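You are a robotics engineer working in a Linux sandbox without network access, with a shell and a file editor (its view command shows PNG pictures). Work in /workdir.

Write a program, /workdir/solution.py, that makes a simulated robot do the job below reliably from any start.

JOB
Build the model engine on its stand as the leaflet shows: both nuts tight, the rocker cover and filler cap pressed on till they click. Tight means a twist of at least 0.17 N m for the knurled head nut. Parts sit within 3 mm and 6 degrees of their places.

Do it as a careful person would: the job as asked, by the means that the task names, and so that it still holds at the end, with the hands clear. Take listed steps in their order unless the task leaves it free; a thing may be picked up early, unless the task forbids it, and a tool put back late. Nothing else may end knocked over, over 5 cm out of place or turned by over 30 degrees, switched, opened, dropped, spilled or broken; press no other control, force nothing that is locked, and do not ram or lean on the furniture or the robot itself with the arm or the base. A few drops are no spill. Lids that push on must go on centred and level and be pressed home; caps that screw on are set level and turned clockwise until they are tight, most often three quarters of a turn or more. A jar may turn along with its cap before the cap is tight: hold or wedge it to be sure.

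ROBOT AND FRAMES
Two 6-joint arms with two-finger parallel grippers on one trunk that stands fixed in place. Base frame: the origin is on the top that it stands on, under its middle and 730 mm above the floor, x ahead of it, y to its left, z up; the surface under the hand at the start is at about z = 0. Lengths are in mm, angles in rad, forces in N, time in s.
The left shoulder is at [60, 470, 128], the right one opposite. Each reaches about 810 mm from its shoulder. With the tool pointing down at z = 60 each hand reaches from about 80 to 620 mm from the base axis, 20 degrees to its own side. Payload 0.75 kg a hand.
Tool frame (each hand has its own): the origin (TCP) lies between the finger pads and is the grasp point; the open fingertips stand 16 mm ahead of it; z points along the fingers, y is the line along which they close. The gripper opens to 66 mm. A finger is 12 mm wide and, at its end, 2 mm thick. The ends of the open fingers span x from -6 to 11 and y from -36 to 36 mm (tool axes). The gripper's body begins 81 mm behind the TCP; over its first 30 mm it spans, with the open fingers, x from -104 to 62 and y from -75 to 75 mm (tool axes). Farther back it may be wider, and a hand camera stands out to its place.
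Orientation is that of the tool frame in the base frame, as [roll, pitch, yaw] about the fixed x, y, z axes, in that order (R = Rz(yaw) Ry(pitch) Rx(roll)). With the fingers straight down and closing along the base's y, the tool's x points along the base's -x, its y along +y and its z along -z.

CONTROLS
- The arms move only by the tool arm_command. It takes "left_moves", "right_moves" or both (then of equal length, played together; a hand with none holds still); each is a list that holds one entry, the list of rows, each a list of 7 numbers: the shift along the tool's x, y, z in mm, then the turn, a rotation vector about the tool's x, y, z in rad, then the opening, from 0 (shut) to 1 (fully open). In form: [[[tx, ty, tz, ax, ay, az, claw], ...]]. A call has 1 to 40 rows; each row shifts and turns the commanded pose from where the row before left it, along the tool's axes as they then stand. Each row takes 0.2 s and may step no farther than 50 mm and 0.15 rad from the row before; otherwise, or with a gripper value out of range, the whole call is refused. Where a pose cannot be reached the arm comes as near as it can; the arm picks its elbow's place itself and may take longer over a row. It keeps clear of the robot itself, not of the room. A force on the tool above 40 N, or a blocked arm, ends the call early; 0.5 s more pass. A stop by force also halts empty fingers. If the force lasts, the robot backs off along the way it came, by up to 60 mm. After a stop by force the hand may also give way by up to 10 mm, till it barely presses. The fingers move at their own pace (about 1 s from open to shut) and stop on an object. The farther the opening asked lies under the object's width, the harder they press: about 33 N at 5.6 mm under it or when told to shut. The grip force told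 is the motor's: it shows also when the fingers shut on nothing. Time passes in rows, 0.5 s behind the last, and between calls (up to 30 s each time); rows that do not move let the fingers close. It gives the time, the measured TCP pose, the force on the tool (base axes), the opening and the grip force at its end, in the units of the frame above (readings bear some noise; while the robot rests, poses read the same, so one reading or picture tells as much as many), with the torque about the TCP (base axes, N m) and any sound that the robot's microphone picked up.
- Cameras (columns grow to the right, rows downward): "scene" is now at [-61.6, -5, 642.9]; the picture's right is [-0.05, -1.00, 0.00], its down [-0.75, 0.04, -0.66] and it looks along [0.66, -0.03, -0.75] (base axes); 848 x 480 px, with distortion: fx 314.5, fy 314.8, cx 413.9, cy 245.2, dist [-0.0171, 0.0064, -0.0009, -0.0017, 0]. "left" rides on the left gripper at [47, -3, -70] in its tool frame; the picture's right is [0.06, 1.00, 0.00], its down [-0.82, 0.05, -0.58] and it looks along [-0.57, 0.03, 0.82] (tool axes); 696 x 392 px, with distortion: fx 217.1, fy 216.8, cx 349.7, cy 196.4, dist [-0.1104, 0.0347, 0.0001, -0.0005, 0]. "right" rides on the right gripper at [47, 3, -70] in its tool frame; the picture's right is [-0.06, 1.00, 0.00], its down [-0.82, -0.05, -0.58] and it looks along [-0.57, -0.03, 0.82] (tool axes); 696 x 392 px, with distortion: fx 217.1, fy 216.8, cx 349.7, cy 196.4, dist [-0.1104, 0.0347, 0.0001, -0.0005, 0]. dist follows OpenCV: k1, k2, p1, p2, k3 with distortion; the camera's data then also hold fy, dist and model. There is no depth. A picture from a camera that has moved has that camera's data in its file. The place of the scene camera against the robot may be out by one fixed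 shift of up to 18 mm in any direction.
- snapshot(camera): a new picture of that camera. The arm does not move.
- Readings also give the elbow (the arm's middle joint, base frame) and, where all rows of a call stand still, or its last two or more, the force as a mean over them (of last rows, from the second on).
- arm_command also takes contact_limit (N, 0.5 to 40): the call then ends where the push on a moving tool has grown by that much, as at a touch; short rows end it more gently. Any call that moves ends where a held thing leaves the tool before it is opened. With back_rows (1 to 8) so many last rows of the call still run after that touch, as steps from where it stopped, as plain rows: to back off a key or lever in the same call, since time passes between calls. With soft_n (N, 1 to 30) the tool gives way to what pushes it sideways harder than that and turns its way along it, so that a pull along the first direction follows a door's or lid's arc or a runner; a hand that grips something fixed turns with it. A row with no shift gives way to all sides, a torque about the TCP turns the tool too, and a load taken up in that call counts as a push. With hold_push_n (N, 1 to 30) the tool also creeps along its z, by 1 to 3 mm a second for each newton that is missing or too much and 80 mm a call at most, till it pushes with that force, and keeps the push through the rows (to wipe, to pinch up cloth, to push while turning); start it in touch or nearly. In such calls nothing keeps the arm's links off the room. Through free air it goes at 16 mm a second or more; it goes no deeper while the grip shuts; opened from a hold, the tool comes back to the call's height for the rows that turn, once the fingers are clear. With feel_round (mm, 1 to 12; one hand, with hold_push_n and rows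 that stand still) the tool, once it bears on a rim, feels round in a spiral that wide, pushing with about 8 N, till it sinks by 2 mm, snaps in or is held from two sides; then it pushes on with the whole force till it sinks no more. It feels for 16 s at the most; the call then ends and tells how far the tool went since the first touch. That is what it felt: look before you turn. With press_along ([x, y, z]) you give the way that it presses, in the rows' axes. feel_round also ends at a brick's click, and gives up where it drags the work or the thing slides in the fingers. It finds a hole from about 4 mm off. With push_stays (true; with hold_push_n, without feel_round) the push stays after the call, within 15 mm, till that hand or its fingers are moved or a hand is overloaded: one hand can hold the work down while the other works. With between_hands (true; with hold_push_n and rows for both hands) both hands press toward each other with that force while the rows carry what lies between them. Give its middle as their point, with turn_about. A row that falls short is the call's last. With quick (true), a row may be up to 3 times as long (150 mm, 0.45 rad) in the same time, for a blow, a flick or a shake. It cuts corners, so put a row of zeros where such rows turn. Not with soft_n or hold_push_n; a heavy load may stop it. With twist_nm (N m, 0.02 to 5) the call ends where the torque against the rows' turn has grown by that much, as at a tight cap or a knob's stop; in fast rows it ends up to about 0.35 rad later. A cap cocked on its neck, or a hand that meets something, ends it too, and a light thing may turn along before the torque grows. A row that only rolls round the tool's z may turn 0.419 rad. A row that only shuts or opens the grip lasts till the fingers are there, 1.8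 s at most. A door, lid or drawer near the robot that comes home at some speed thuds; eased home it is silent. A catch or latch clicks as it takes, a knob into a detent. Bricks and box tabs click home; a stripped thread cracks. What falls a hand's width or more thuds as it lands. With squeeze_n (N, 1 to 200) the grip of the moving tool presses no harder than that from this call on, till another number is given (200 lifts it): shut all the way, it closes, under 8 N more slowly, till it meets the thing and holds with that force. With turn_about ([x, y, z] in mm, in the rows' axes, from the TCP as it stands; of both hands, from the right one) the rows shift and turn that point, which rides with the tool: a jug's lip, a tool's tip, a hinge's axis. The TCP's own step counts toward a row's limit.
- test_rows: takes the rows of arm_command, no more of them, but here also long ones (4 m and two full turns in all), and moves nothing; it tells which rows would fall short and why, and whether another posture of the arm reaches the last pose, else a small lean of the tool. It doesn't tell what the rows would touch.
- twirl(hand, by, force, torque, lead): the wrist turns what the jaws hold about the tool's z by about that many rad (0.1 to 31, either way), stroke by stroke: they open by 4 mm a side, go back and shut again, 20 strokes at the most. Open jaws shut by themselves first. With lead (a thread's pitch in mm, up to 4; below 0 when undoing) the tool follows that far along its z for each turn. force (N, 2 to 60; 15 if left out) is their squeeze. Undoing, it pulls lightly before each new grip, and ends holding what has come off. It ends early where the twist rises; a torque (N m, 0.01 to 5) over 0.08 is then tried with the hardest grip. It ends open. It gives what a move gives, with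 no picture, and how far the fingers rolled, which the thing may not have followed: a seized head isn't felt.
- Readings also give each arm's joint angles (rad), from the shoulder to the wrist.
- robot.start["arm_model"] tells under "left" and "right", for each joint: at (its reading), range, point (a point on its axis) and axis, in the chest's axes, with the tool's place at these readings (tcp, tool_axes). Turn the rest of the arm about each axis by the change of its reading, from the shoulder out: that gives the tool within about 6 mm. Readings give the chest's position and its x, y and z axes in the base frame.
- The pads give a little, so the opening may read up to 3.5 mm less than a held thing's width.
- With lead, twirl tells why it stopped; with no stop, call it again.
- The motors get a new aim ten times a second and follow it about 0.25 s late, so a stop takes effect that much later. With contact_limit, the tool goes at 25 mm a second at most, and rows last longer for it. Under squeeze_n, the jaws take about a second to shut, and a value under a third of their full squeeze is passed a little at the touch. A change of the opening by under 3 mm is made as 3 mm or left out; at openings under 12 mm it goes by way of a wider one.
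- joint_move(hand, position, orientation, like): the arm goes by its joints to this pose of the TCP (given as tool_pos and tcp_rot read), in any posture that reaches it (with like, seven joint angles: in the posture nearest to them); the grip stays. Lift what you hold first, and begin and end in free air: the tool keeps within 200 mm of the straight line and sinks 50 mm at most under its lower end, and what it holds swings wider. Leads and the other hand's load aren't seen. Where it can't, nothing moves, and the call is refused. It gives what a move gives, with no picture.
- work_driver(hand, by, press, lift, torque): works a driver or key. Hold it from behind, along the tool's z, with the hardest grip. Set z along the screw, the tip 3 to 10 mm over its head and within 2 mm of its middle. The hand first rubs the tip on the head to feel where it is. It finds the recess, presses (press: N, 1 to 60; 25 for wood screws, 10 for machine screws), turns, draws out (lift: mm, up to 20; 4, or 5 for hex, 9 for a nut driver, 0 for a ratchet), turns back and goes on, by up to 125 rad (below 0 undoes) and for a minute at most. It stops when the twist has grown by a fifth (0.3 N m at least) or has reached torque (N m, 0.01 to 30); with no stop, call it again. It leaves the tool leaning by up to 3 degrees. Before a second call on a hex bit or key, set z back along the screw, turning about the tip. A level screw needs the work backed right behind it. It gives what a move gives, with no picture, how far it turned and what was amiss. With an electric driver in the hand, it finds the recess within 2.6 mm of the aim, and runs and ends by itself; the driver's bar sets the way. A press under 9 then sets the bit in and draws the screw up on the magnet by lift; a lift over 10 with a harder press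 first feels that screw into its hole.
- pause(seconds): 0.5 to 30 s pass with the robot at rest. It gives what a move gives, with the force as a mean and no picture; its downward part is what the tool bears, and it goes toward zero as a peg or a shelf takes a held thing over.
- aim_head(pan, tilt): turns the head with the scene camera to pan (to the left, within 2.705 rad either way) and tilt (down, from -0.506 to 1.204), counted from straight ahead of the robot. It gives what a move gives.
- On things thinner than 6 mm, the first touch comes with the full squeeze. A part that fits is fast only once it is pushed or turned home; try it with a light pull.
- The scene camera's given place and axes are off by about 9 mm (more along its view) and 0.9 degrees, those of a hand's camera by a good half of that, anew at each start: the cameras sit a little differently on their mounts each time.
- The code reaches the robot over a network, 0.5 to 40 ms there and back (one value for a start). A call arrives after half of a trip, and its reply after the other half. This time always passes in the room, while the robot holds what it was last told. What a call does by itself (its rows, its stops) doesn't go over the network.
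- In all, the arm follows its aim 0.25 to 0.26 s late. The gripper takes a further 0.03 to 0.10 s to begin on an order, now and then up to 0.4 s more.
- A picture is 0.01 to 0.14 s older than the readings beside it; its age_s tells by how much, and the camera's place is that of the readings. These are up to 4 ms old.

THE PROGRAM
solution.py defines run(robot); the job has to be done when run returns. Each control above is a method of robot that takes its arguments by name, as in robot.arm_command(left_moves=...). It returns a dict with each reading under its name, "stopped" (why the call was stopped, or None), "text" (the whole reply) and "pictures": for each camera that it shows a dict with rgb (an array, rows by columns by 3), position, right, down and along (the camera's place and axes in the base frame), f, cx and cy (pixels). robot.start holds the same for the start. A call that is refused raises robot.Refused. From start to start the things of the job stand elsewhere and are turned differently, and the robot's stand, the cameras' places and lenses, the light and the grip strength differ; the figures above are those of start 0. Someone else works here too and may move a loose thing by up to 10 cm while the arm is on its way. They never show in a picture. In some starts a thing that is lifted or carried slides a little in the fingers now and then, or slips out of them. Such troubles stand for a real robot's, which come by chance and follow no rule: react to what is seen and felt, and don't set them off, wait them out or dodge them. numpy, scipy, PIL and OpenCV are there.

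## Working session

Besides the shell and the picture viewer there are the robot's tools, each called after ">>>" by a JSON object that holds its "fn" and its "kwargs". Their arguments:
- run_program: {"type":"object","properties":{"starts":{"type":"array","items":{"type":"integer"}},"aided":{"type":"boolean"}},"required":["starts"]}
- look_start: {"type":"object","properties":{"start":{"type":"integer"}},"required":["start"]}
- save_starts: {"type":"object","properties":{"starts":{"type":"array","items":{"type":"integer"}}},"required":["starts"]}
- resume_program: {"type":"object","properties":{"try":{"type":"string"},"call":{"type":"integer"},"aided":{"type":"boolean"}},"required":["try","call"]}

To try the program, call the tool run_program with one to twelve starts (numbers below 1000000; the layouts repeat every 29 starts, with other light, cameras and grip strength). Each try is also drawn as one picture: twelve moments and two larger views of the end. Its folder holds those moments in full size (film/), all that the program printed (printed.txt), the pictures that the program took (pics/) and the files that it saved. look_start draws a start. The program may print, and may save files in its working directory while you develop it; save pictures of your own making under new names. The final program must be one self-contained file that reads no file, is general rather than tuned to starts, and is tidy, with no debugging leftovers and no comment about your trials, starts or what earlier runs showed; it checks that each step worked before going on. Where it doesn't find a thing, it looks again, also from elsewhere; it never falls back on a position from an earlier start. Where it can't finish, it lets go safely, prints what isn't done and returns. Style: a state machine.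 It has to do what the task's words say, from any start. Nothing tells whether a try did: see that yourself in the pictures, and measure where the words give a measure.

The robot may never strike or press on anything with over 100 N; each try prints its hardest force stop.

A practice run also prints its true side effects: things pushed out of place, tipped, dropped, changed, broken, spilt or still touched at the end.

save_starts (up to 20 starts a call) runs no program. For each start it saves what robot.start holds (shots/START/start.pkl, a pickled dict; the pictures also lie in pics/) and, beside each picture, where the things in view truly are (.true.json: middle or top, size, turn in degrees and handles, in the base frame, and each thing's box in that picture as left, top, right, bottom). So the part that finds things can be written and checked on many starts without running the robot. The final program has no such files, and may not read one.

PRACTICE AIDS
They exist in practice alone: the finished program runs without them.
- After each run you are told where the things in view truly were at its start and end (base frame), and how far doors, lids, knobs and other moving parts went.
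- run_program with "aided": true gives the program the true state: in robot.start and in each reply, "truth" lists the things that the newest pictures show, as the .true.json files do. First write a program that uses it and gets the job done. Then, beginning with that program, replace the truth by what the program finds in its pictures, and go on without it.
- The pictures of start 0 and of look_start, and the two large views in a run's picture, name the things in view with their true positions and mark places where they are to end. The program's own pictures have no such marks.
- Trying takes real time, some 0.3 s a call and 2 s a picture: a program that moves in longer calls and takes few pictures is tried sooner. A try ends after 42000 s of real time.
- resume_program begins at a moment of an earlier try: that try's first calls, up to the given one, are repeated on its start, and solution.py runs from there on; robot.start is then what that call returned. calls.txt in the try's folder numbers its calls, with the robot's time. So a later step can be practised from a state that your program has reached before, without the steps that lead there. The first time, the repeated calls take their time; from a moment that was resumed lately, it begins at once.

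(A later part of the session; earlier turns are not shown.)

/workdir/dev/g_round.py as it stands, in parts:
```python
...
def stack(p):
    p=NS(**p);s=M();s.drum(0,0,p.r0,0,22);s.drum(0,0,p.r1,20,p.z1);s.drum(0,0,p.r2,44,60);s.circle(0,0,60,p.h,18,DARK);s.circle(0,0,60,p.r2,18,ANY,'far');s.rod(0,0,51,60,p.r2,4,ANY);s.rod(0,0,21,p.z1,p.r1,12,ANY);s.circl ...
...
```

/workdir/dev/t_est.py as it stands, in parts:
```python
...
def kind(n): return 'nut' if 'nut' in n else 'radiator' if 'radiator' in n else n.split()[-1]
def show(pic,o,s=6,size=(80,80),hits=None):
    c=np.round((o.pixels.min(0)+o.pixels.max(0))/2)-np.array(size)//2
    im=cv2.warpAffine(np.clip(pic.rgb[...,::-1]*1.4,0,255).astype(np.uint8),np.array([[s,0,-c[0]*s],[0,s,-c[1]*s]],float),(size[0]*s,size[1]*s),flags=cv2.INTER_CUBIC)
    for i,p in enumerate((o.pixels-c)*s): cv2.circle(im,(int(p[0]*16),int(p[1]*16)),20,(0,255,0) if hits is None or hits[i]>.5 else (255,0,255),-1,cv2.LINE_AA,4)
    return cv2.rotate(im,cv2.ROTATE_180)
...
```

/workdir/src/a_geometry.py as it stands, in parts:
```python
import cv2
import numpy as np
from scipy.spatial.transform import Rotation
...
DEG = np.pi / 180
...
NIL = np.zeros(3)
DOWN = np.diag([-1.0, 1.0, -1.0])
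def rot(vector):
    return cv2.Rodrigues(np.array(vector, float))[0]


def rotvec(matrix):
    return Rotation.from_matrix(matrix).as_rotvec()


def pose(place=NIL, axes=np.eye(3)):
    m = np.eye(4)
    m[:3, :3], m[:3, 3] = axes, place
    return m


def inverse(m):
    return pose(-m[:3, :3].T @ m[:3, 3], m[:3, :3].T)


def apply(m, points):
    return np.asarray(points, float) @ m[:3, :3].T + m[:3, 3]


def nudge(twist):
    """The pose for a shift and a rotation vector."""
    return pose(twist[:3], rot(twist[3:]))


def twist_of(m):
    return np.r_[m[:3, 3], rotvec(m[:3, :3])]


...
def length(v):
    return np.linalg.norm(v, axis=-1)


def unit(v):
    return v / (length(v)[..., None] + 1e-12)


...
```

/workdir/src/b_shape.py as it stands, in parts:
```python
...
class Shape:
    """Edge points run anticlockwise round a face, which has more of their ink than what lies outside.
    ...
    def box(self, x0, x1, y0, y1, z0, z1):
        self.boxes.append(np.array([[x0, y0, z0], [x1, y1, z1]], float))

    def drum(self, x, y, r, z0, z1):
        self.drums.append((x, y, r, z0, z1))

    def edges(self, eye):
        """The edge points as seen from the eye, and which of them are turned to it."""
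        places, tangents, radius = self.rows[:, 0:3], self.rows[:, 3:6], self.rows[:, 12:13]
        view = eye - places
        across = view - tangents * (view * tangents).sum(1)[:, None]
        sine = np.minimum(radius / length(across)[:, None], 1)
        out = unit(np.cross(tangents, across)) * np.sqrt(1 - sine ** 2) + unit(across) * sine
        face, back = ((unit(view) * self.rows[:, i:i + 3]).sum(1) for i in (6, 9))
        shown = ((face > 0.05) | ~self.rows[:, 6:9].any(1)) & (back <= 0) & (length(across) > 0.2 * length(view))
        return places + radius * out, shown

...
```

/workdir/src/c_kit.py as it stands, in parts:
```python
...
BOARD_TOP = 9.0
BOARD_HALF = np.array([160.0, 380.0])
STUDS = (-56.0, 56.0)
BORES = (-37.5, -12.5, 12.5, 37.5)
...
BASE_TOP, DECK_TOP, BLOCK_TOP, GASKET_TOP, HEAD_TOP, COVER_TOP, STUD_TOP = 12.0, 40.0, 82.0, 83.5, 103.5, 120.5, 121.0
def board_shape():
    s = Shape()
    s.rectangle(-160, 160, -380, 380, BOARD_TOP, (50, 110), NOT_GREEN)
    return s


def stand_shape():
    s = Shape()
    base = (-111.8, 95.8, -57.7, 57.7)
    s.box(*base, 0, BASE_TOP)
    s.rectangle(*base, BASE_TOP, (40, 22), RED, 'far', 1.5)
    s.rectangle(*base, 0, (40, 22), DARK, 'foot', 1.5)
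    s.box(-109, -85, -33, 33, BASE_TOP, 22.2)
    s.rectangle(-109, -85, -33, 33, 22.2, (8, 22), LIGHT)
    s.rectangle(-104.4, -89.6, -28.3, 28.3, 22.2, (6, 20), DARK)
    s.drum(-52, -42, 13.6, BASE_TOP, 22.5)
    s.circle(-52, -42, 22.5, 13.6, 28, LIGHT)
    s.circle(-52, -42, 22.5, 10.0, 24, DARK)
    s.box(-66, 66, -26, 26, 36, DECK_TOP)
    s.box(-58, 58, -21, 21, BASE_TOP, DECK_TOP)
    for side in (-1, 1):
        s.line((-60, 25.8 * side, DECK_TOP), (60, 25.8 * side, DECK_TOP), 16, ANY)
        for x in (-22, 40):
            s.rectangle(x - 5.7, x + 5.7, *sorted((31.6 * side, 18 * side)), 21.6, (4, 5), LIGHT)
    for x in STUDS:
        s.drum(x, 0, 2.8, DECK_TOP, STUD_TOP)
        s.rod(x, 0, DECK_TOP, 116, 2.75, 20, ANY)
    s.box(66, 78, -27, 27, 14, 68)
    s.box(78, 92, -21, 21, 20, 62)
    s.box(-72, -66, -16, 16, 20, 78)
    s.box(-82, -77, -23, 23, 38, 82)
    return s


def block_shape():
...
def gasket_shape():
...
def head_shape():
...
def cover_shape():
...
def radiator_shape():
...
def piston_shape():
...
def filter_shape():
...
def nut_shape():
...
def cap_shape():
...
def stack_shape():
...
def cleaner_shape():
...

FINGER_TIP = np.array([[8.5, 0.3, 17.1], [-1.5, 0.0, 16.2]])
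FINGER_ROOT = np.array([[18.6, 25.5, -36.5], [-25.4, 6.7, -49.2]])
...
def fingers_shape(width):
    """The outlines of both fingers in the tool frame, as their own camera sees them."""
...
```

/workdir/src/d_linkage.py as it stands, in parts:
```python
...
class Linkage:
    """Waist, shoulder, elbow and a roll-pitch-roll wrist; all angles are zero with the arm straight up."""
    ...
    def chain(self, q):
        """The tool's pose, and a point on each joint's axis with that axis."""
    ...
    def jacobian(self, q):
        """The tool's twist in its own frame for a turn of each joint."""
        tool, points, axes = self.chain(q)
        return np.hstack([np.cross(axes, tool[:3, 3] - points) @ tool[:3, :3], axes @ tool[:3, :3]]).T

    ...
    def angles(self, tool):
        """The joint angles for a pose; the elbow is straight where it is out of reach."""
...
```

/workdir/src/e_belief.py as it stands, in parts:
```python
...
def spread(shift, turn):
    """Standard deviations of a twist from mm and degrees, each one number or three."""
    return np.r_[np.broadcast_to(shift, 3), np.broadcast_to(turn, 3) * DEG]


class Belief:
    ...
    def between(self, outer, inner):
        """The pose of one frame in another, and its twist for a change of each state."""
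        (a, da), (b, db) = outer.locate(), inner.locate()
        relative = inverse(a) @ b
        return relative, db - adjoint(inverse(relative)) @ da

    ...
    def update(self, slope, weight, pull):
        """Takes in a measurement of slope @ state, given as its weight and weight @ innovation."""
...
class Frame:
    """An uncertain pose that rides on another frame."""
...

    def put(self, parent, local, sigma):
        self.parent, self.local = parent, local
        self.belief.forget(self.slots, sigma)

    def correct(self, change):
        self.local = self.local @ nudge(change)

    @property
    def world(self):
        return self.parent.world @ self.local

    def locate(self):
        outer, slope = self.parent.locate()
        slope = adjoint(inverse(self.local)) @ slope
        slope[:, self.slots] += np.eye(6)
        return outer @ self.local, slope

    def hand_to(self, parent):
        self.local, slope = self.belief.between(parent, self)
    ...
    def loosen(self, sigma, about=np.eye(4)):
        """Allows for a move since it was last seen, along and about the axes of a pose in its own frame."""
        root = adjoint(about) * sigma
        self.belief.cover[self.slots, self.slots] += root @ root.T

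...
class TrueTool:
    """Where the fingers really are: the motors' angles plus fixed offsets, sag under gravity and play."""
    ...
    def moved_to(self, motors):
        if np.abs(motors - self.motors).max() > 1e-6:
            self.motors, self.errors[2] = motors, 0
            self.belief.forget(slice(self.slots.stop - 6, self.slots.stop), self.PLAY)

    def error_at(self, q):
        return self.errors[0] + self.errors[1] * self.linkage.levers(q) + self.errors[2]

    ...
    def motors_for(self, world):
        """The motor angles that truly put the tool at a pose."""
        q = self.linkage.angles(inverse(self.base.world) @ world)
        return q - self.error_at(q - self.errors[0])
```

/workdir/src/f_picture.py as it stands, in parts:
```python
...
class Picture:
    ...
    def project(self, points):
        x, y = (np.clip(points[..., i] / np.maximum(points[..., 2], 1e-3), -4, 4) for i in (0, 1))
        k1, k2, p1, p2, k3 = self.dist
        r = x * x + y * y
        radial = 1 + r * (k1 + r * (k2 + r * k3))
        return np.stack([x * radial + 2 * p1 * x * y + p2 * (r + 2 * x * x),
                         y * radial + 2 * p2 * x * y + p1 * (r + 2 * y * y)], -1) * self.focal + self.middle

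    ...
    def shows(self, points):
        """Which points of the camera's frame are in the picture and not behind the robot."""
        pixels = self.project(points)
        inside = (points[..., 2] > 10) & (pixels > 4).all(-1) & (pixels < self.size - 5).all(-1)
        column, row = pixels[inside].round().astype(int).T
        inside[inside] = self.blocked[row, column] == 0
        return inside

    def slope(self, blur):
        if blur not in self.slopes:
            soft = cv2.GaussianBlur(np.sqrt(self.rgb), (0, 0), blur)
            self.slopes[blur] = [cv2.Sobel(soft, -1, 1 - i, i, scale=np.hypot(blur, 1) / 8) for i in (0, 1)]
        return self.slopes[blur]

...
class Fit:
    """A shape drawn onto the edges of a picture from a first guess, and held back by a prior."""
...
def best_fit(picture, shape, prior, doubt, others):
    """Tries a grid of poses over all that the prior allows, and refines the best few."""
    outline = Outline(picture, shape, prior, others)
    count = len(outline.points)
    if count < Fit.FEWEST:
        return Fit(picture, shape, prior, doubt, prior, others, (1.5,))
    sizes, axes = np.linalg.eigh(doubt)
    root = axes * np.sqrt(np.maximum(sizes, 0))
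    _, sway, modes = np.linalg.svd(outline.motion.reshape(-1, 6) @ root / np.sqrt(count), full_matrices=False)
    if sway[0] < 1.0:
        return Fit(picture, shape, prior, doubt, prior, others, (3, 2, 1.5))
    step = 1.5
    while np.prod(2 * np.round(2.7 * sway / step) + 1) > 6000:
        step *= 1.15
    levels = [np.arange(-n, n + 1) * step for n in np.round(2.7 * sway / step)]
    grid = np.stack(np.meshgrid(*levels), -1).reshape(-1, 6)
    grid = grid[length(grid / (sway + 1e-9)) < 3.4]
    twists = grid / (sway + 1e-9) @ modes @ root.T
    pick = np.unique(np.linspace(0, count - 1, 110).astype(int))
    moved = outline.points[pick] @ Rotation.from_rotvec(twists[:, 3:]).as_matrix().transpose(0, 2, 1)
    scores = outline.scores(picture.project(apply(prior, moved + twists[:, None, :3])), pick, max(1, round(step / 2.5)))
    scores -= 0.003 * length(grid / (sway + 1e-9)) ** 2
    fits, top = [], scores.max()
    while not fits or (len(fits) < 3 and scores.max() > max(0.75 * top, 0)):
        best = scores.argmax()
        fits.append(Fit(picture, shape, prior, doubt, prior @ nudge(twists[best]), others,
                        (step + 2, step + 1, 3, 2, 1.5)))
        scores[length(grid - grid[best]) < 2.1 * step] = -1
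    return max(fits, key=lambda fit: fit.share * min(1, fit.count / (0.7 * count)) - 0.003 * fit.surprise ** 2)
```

View /workdir/pics/a.png

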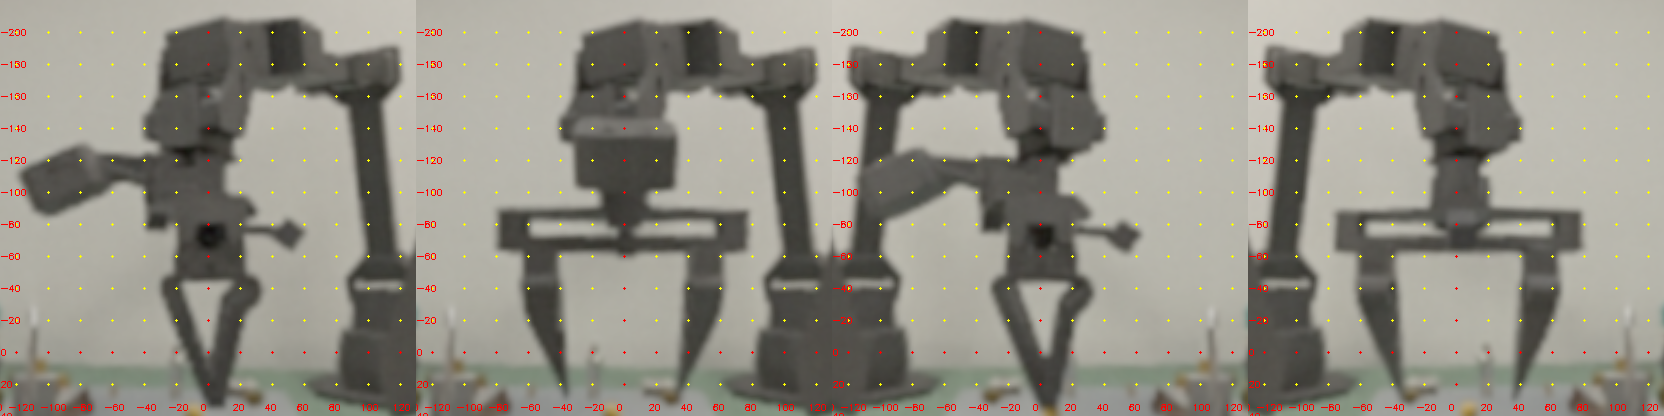

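```bash
cd /workdir/src && python3 - <<'E'
s=open('b_shape.py').read()
s=s.replace('''    def edges(self, eye):''','''    def pieces(self):
        """The corners of each convex piece of its bulk."""
        ring = np.c_[np.cos(np.arange(16) * np.pi / 8), np.sin(np.arange(16) * np.pi / 8), np.zeros(16)]
        return ([lattice(*box.T) for box in self.boxes]
                + [np.vstack([(x, y, z) + r * ring for z in (z0, z1)]) for x, y, r, z0, z1 in self.drums])

    def filling(self, spacing):
        """Points throughout its bulk."""
        points = [lattice(*(np.linspace(a, b, int((b - a) / spacing) + 2) for a, b in box.T)) for box in self.boxes]
        for corners in self.pieces()[len(self.boxes):]:
            middle = corners.mean(0)
            points += [corners, middle + (corners - middle) * (0.5, 0.5, 1), middle + (corners - middle) * (1, 1, 0.3)]
        return np.vstack(points)

    def edges(self, eye):''')
open('b_shape.py','w').write(s)
s=open('a_geometry.py').read()
s+='''

def lattice(*levels):
    return np.stack(np.meshgrid(*levels, indexing='ij'), -1).reshape(-1, len(levels))


def spin(angle):
    return pose(NIL, rot(angle * Z))


def blend(a, b, share):
    """The pose that far along the straight way from a to b."""
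    return a @ nudge(share * twist_of(inverse(a) @ b))


def tilt_of(m):
    return np.arccos(np.clip(m[2, 2], -1, 1))
'''
s=s.replace("import cv2\n","from dataclasses import dataclass\n\nimport cv2\n")
open('a_geometry.py','w').write(s)
s=open('f_picture.py').read()
s=s.replace("grid = np.stack(np.meshgrid(*levels), -1).reshape(-1, 6)","grid = lattice(*levels)")
s=s.replace('''    def slope(self, blur):''','''    def paint(self, mask, corners, grow=0):
        """Marks where a convex piece shows."""
        corners = corners[corners[:, 2] > 1]
        if len(corners) > 2:
            hull = cv2.convexHull((8 * np.clip(self.project(corners), -3000, 3000)).round().astype(np.int32))
            cv2.fillConvexPoly(mask, hull, 1, shift=3)
            if grow:
                cv2.polylines(mask, [hull], True, 1, 2 * grow, shift=3)

    def slope(self, blur):''')
open('f_picture.py','w').write(s)
s=open('c_kit.py').read()
s+='''

def finger_points(width, side, back=0.0):
    """Points over one finger, which widens and thickens from its tip; back widens it away from the camera."""
    depth, across, through = lattice(np.r_[0:20:4, 20:64:7, 95], np.linspace(0, 1, 5), np.linspace(0, 1, 3)).T
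    low, high = np.maximum(-1.5 - back - 0.365 * depth, -27), np.interp(depth, (0, 53, 66), (8.5, 18.6, 28))
    inner, outer = 0.1 * depth, np.interp(depth, (0, 54), (2, 26))
    return np.c_[low + (high - low) * across, side * (width / 2 + inner + (outer - inner) * through), TIP - depth]


def palm_shape():
    """The gripper behind its fingers: rail, camera, bracket and wrist."""
    s = Shape()
    s.box(-38, 30, -77, 77, -102, -78)
    s.box(30, 62, -13, 13, -90, -66)
    s.box(-106, -38, -24, 24, -138, -95)
    s.box(-36, 36, -36, 36, -225, -102)
    return s


@dataclass(eq=False)
class Kind:
    """What there is to know of one sort of part, in the order of the leaflet."""
    name: str
    shape: Shape
    height: float
    ways: int           # in how many turns about z it looks the same
    grips: tuple        # each: turn about z, width, and x, z of the pinch
    lowest: float       # how far down its side the fingertips may reach
    host: str           # what it goes onto
    seats: tuple        # its places there
    depth: float        # how far it slides in


ROUND = 24
KINDS = [
    Kind('radiator', radiator_shape(), 90, 2, ((90, 14, 0, 80),), 72, 'stand', ((-97, 0, BASE_TOP),), 10.3),
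    Kind('oil filter', filter_shape(), 34, ROUND, ((0, 20, 0, 21),), 15, 'stand', ((-52, -42, BASE_TOP),), 10.6),
    Kind('block', block_shape(), 42, 2, ((0, 52, 0, 31),), 21, 'stand', ((0, 0, DECK_TOP),), STUD_TOP - DECK_TOP),
    Kind('piston', piston_shape(), 24, ROUND, ((0, 20, 0, 16),), 11, 'block', tuple((x, 0, 0) for x in BORES), 42),
    Kind('gasket', gasket_shape(), 1.5, 2, ((0, 52, 0, 0.7),), -5, 'stand', ((0, 0, BLOCK_TOP),), STUD_TOP - BLOCK_TOP),
    Kind('head', head_shape(), 27, 1, ((0, 23, 0, 24),), 20.5, 'stand', ((0, 0, GASKET_TOP),), STUD_TOP - GASKET_TOP),
    Kind('nut', nut_shape(), 14, ROUND, ((0, 23, 0, 8),), 3, 'stand', tuple((x, 0, HEAD_TOP) for x in STUDS),
         STUD_TOP - HEAD_TOP),
    Kind('rocker cover', cover_shape(), 17, 2, ((0, 34, 0, 9),), 3, 'head', ((0, 0, 20),), 7),
    Kind('filler cap', cap_shape(), 14, ROUND, ((0, 17, 0, 7),), 3, 'rocker cover', ((0, 0, 17),), 6),
    Kind('exhaust stack', stack_shape(), 60, ROUND, ((0, 18, 0, 33),), 25, 'head', ((28, -38.5, 15.5),), 11.5),
    Kind('air cleaner', cleaner_shape(), 18, ROUND, ((0, 42, 0, 8),), 3, 'head', ((0, 44, 28),), 10),
]
KIND = {kind.name: kind for kind in KINDS}
STAND = Kind('stand', stand_shape(), STUD_TOP, 1, (), 0, '', (), 0)
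BOARD = Kind('board', board_shape(), BOARD_TOP, 2, (), 0, '', (), 0)
PALM = palm_shape()
'''
s=s.replace("FINGER_TIP = np","TIP, WIDEST = 16.5, 66.0\nFINGER_TIP = np")
open('c_kit.py','w').write(s)
E
cat > g_arm.py <<'E'
from f_picture import *
# ----------------------------------------------------------------------------
# One arm: moving it in spite of friction, and what it feels
# ----------------------------------------------------------------------------


def camera_pose(data):
    axes = Rotation.from_matrix(np.array([data['right'], data['down'], data['along']]).T).as_matrix()
    return pose(data['position'], axes)


class Stopped(Exception):
    """A move ended early, or did not get where it should."""


class Arm:
    STIFFNESS = np.array([45, 265, 227, 80, 75, 12]) * 1e3
    BAND, BAND_PER_LEVER = np.array([3, 4, 7, 3, 1.5, 4.5]) / 1e3, np.array([0, 6, 0, 0, 0, 0]) / 1e3
    DROOP_PER_LEVER = np.array([0, -11, -11, 0, 0, 0]) / 1e3
    WRIST_REACH, ELBOW_ASIDE = 601.0, 545.0

    def __init__(self, robot, side, belief):
        start = robot.start
        self.robot, self.side = robot, side
        self.linkage = Linkage(start['arm_model'][side], np.array(start['chest position']))
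        self.tool = TrueTool(belief, self.linkage)
        self.read(start)
        self.camera = Frame(belief, self.tool, inverse(self.reading) @ camera_pose(start['pictures'][side]),
                            spread((3, 3, 7), 0.35))
        self.aim, self.aim_known = self.motors, False
        self.bias = np.zeros(6)
        self.opening = WIDEST

    def read(self, reply):
        self.reply = reply
        self.reading = pose(reply[self.side + '_tool_pos'],
                            Rotation.from_euler('xyz', reply[self.side + '_tcp_rot']).as_matrix())
        self.motors = self.linkage.angles(self.reading)
        self.tool.moved_to(self.motors)
        self.width = reply[self.side + '_width']
        self.force = np.array(reply[self.side + '_wrist_force'])

    def strain(self, world):
        """How near a pose lies to the arm's limits: 0 when easy, over 1 when out of reach."""
        q = self.tool.motors_for(world)
        stretch = length(apply(world, -self.linkage.links[2] * Z) - self.linkage.shoulder)
        elbow = self.linkage.shoulder[1] + self.linkage.links[0] * np.sin(q[1]) * np.sin(q[0])
        room = ((self.WRIST_REACH - stretch) / 25, (self.ELBOW_ASIDE + elbow) / 30, (2.75 - q[2]) / 0.3,
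                (2.0 - abs(q[3])) / 0.5, (2.15 - q[4]) / 0.05, (q[4] - 0.2) / 0.3, (2.95 - abs(q[5])) / 0.4)
        return max(0.0, 1 - min(room))

    def friction(self, q):
        """The middle and half the width of the band in which the aim may lead a joint without moving it."""
        levers = self.linkage.levers(q)
        return self.bias + self.DROOP_PER_LEVER * levers, self.BAND + self.BAND_PER_LEVER * np.abs(levers)

    def take_aim(self, aim):
        """Sets the aim outright, after a control that has moved it by itself."""
        tool = self.linkage.tool(aim)
        try:
            self.read(self.robot.joint_move(hand=self.side, position=tool[:3, 3].tolist(),
                                            orientation=Rotation.from_matrix(tool[:3, :3]).as_euler('xyz').tolist()))
            self.aim, self.aim_known = aim, not self.reply['stopped']
        except self.robot.Refused:
            self.aim_known = False
        if not self.aim_known:
            self.aim = self.motors

    def send(self, aims, still=0, **how):
        """Plays motor aims as rows, and tells why they were stopped."""
        rows, claw = [], float(np.clip(self.opening / WIDEST, 0, 1))
        for aim in aims:
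            a, b = self.linkage.tool(self.aim), self.linkage.tool(aim)
            step = twist_of(inverse(a) @ b)
            count = int(max(length(step[:3]) / 48, length(step[3:]) / 0.145)) + 1
            way = [blend(a, b, i / count) for i in range(count + 1)]
            rows += [twist_of(inverse(c) @ d).tolist() + [claw] for c, d in zip(way, way[1:])]
            self.aim = aim
        rows += [[0.0] * 6 + [claw]] * still
        for first in range(0, len(rows), 40):
            self.read(self.robot.arm_command(**{self.side + '_moves': [rows[first:first + 40]]}, **how))
            if self.reply['stopped']:
                self.aim, self.aim_known = self.motors, False
                break
        return self.reply['stopped']

    def aims_for(self, way):
        """Aims that lead each joint along a way of motor angles by as much as its friction takes."""
        if not self.aim_known:
            self.take_aim(self.motors + self.friction(self.motors)[0])
        middle, band = self.friction(self.motors)
        lead, last, aims = np.clip((self.aim - self.motors - middle) / band, -1, 1), self.motors, []
        for q in way:
            middle, band = self.friction(q)
            lead, last = np.clip(lead + (q - last) / 0.001, -1, 1), q
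            aims.append(q + middle + lead * band)
        return aims

    def follow(self, way, still=0):
        """Moves through free air, and learns from where the joints come to rest."""
        before = way[-2] if len(way) > 1 else self.motors
        stopped = self.send(self.aims_for(way), still)
        if stopped or length(self.linkage.tool(way[-1])[:3, 3] - self.reading[:3, 3]) > 30:
            self.aim, self.aim_known = self.motors, False
            raise Stopped(stopped or 'the arm fell short')
        middle, band = self.friction(self.motors)
        lead = self.aim - self.motors - middle
        moved = np.abs(way[-1] - before) > 0.002
        self.bias += np.where(moved, 0.6 * (lead - band * np.sign(way[-1] - before)), lead - np.clip(lead, -band, band))
        self.bias = np.clip(self.bias, -0.025, 0.025)

    def straight_way(self, goal, stride):
        here = self.tool.world
        step = twist_of(inverse(here) @ goal)
        count = int(max(length(step[:3]) / stride, length(step[3:]) / 0.1) * 1.5) + 1
        return [self.tool.motors_for(blend(here, goal, s))
                for s in np.sin(np.linspace(0, np.pi / 2, count + 1)[1:]) ** 2]

    def go(self, goal, stride=25.0, still=0):
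        self.follow(self.straight_way(goal, stride), still)

    def trim(self, goal, point):
        """Brings a point of the tool over its goal, with the right heading, by the nimble wrist alone."""
        here = self.tool.world
        slope = self.linkage.jacobian(self.motors)
        slope = np.vstack([here[:2, :3] @ (slope[:3] + np.cross(slope[3:].T, point).T), here[2, :3] @ slope[3:]])
        miss = np.r_[(apply(goal, point) - apply(here, point))[:2], rotvec(goal[:3, :3] @ here[:3, :3].T)[2]]
        scale = np.array([[1], [1], [80]])
        turn = np.linalg.lstsq(np.vstack([slope[:, 3:] * scale, 12 * np.eye(3)]), np.r_[miss * scale[:, 0], NIL])[0]
        self.follow([self.motors + np.r_[NIL, turn]])

    def lead_for(self, force, point=NIL):
        """How far the aims must lead the joints to press with a force at a point of the tool."""
        force = self.reading[:3, :3].T @ force
        return self.linkage.jacobian(self.motors).T @ np.r_[force, np.cross(point, force)] / self.STIFFNESS

    def jaws(self, opening, squeeze=200):
        self.opening = opening
        self.send([], still=1, squeeze_n=squeeze)
E
cat > h_world.py <<'E'
from g_arm import *
# ----------------------------------------------------------------------------
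# The world: where the parts are believed to be, kept up to date by looking
# ----------------------------------------------------------------------------


class Part(Frame):
    def __init__(self, belief, kind):
        super().__init__(belief)
        self.kind, self.shape, self.name = kind, kind.shape, kind.name
        self.found = False
        self.seat = None


class View:
    """A picture with the camera that took it."""

    def __init__(self, world, camera, data):
        self.world, self.camera, self.picture = world, camera, Picture(data)
        self.fits = {}
        into = inverse(camera.world)
        for arm in world.arms:
            tool = into @ arm.tool.world
            pieces = [apply(tool, finger_points(arm.width, side)) for side in (-1, 1)]
            if arm.camera is not camera:
                pieces += [apply(tool, corners) for corners in PALM.pieces()]
                joints = apply(into, arm.linkage.chain(arm.motors)[1])
                pieces += [(joints[i:i + 2, None] + lattice(*[(-28, 28)] * 3)).reshape(-1, 3) for i in (1, 2)]
            for corners in pieces:
                self.picture.paint(self.picture.blocked, corners, 4)

    def others(self, part):
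        into = inverse(self.camera.world)
        return [(other.shape, into @ other.world, 1.0) for other in self.world.present() if other is not part]

    def match(self, part, leeway=None):
        """Fits a part where it is believed to be, with more leeway if it may have moved."""
        belief = self.world.belief
        relative, slope = belief.between(self.camera, part)
        doubt = slope @ belief.cover @ slope.T + (0 if leeway is None else np.diag(leeway ** 2))
        fit = self.fits[part] = best_fit(self.picture, part.shape, relative, doubt, self.others(part))
        return fit

    def accept(self, part, fit, leeway=None):
        if leeway is not None:
            part.loosen(leeway)
        self.world.belief.update(self.world.belief.between(self.camera, part)[1], fit.weight, fit.pull)

    def track(self, part, leeway=None, need=0.4):
        """Takes in where a part shows, and tells whether it did."""
        fit, used = self.match(part), None
        if leeway is not None and fit.count >= Fit.FEWEST and (fit.share < 0.75 or fit.surprise > 3.5):
            loose = self.match(part, leeway)
            if loose.share > 1.15 * fit.share or fit.surprise > 4.5:
                fit, used = loose, leeway
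        self.fits[part] = fit
        fit.good = fit.share > need and fit.surprise < 4.5
        if fit.good:
            self.accept(part, fit, used)
        return fit.good


class World:
    def __init__(self, robot):
        self.robot, self.belief = robot, Belief()
        self.arms = [Arm(robot, side, self.belief) for side in ('left', 'right')]
        self.scene = Frame(self.belief)
        self.board, self.stand = Part(self.belief, BOARD), Part(self.belief, STAND)
        self.parts = [Part(self.belief, kind) for kind in KINDS for _ in kind.seats]
        for arm in self.arms:
            self.check_mount(arm, robot.start['pictures'][arm.side])

    def present(self):
        return [part for part in [self.stand] + self.parts if part.found]

    def named(self, name):
        return next(part for part in [self.stand] + self.parts if part.name == name)

    def check_mount(self, arm, data):
        """Learns how a hand camera really sits from where its own fingers show."""
        relative, slope = self.belief.between(arm.camera, arm.tool)
        fit = best_fit(Picture(data), fingers_shape(arm.width), relative, slope @ self.belief.cover @ slope.T, ())
        if fit.share > 0.6:
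            self.belief.update(slope, fit.weight, fit.pull)
        return fit.share > 0.6

    def view(self, arm=None):
        name = arm.side if arm else 'scene'
        return View(self, arm.camera if arm else self.scene, self.robot.snapshot(camera=name)['pictures'][name])

    def floor_at(self, place):
        return BOARD_TOP * (np.abs(apply(inverse(self.board.world), place)[..., :2]) < BOARD_HALF).all(-1)
E
cat > j_plan.py <<'E'
from h_world import *
# ----------------------------------------------------------------------------
# Planning: room for the hand, grasps, and ways through the air
# ----------------------------------------------------------------------------

PALM_POINTS = PALM.filling(14)


def hand_points(width):
    return np.vstack([finger_points(width, -1, 3), finger_points(width, 1, 3), PALM_POINTS])


class Relief:
    """The height of everything on the table, in cells of 1 mm, widened by several margins."""

    CORNER, CELLS = np.array([-60.0, -700.0]), (780, 1400)
    MARGINS = (1, 3, 7, 14)

    def __init__(self, world, without=()):
        board = world.board.world
        pieces = [apply(board, lattice((-160, 160), (-380, 380), [BOARD_TOP]))]
        pieces += [apply(board, corners) for corners in FIXTURES.pieces()]
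        pieces += [apply(part.world, corners) for part in world.present() if part not in without
                   for corners in part.shape.pieces()]
        heights = np.zeros(self.CELLS, np.uint8)
        for corners in sorted(pieces, key=lambda corners: corners[:, 2].max()):
            hull = cv2.convexHull((corners[:, 1::-1] - self.CORNER[::-1]).round().astype(np.int32))
            cv2.fillConvexPoly(heights, hull, round(corners[:, 2].max()))
        self.maps = [cv2.dilate(heights, cv2.getStructuringElement(cv2.MORPH_ELLIPSE, (2 * m + 1,) * 2))
                     for m in self.MARGINS]

    def heights(self, points, level):
        cells = np.clip((points[..., :2] - self.CORNER + 0.5).astype(int), 0, np.array(self.CELLS) - 1)
        return self.maps[level][cells[..., 0], cells[..., 1]]

    def room(self, points, shyness=1.0):
        """The widest margin that the points keep; shyness is the share of it that they need below them too."""
        for level in reversed(range(len(self.MARGINS))):
            if (points[..., 2] - shyness * self.MARGINS[level] > self.heights(points, level) - 0.6).all():
                return self.MARGINS[level]
        return 0


@dataclass
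class Grasp:
    tool: np.ndarray    # the tool's pose in the part's frame
    width: float
    lean: float

    @property
    def wide(self):
        return min(self.width + 14, WIDEST)


def grasps_of(kind, leans):
    for turn, width, x, z in kind.grips:
        for lean in np.multiply(leans, DEG):
            depth = (z - kind.lowest - 5 * abs(np.sin(lean))) / np.cos(lean)
            pinch = (0.0 if kind.name == 'nut' and not lean else 2.5, 0, TIP - depth)
            yield Grasp(spin(turn * DEG) @ pose((x, 0, z), DOWN @ rot(lean * Y)) @ inverse(pose(pinch)), width, lean)


def alike(kind):
    return [spin(2 * np.pi * i / kind.ways) for i in range(kind.ways)]


def awkwardness(arm, relief, tool, rise, points):
    """A cost for working at a pose and coming to it from above; infinite where that can't be done."""
    strain = max(arm.strain(tool), arm.strain(pose(rise * Z) @ tool))
    if strain > 1:
        return np.inf
    room = relief.room(apply(tool, points), np.clip((TIP - points[:, 2] - 8) / 40, 0, 1))
    return 2 * strain ** 2 + 3 / room + 0.1 * abs(arm.tool.motors_for(tool)[5]) if room else np.inf


def lifted(arm, tool, height):
    """The pose raised to a height, and drawn in towards the shoulder as far as it takes to reach it."""
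    tool = pose(max(height - tool[2, 3], 0) * Z) @ tool
    wrist = apply(tool, -arm.linkage.links[2] * Z) - arm.linkage.shoulder
    beyond = length(wrist[:2]) - np.sqrt(max(arm.WRIST_REACH ** 2 - wrist[2] ** 2, 0))
    return pose(-max(beyond, 0) * unit(wrist * (1, 1, 0))) @ tool


def air_way(arm, relief, goal, points):
    """Motor angles that go up as far as needed, across and down to the goal."""
    here, best = arm.tool.world, None
    for height in np.arange(min(here[2, 3], goal[2, 3]), 330, 25):
        up, over = lifted(arm, here, height), lifted(arm, goal, height)
        shares = np.linspace(0, 1, 6)
        rise = [arm.tool.motors_for(blend(here, up, s)) for s in shares]
        fall = [arm.tool.motors_for(blend(over, goal, s)) for s in shares]
        way = np.vstack([rise[:-1], np.linspace(rise[-1], fall[0], 50), fall[1:]])
        tools = np.array([arm.tool.world_at(q) for q in way])
        rooms = [relief.room(apply(tool, points)) for tool in tools[5:-5]]
        cost = np.mean(1 / (np.array(rooms) + 0.01)) + height / 5000
        if best is None or cost < best[0]:
            best = cost, way, tools
        if min(rooms) == relief.MARGINS[-1]:
            break
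    _, way, tools = best
    steps = np.array([twist_of(inverse(a) @ b) for a, b in zip(tools, tools[1:])])
    rows = np.r_[0, np.cumsum(np.maximum(length(steps[:, :3]) / 40, length(steps[:, 3:]) / 0.13) + 1e-6)]
    ticks = np.arange(int(rows[-1]) + 3)
    ticks = np.cumsum(np.minimum(np.minimum(ticks + 1, ticks[::-1] + 0.4), 2.4))
    return np.array([np.interp(ticks / ticks[-1] * rows[-1], rows, q) for q in way.T]).T
E
python3 - <<'E'
s=open('e_belief.py').read()
s=s.replace('''    @property
    def world(self):
        return self.base.world @ self.linkage.tool(self.motors + self.error_at(self.motors))
''','''    def world_at(self, motors):
        return self.base.world @ self.linkage.tool(motors + self.error_at(motors))

    @property
    def world(self):
        return self.world_at(self.motors)
''')
open('e_belief.py','w').write(s)
s=open('c_kit.py').read()
s=s.replace('''def stand_shape():''','''def fixtures_shape():
    """What else stands on and behind the board: the radiator's holder, a peg, the leaning leaflet, clutter."""
    s = Shape()
    s.box(52, 128, 314, 346, 0, 23)
    s.drum(38, -333, 5, 0, 23)
    for z in range(0, 255, 15):
        s.box(197 + 0.24 * z, 400, -235, 235, 0, z + 15)
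    s.box(235, 400, -700, 700, 0, 150)
    return s


def stand_shape():''').replace("PALM = palm_shape()","PALM, FIXTURES = palm_shape(), fixtures_shape()")
open('c_kit.py','w').write(s)
E
python3 -c "import j_plan;print(len(j_plan.hand_points(30)))"
```

```text
1300
```

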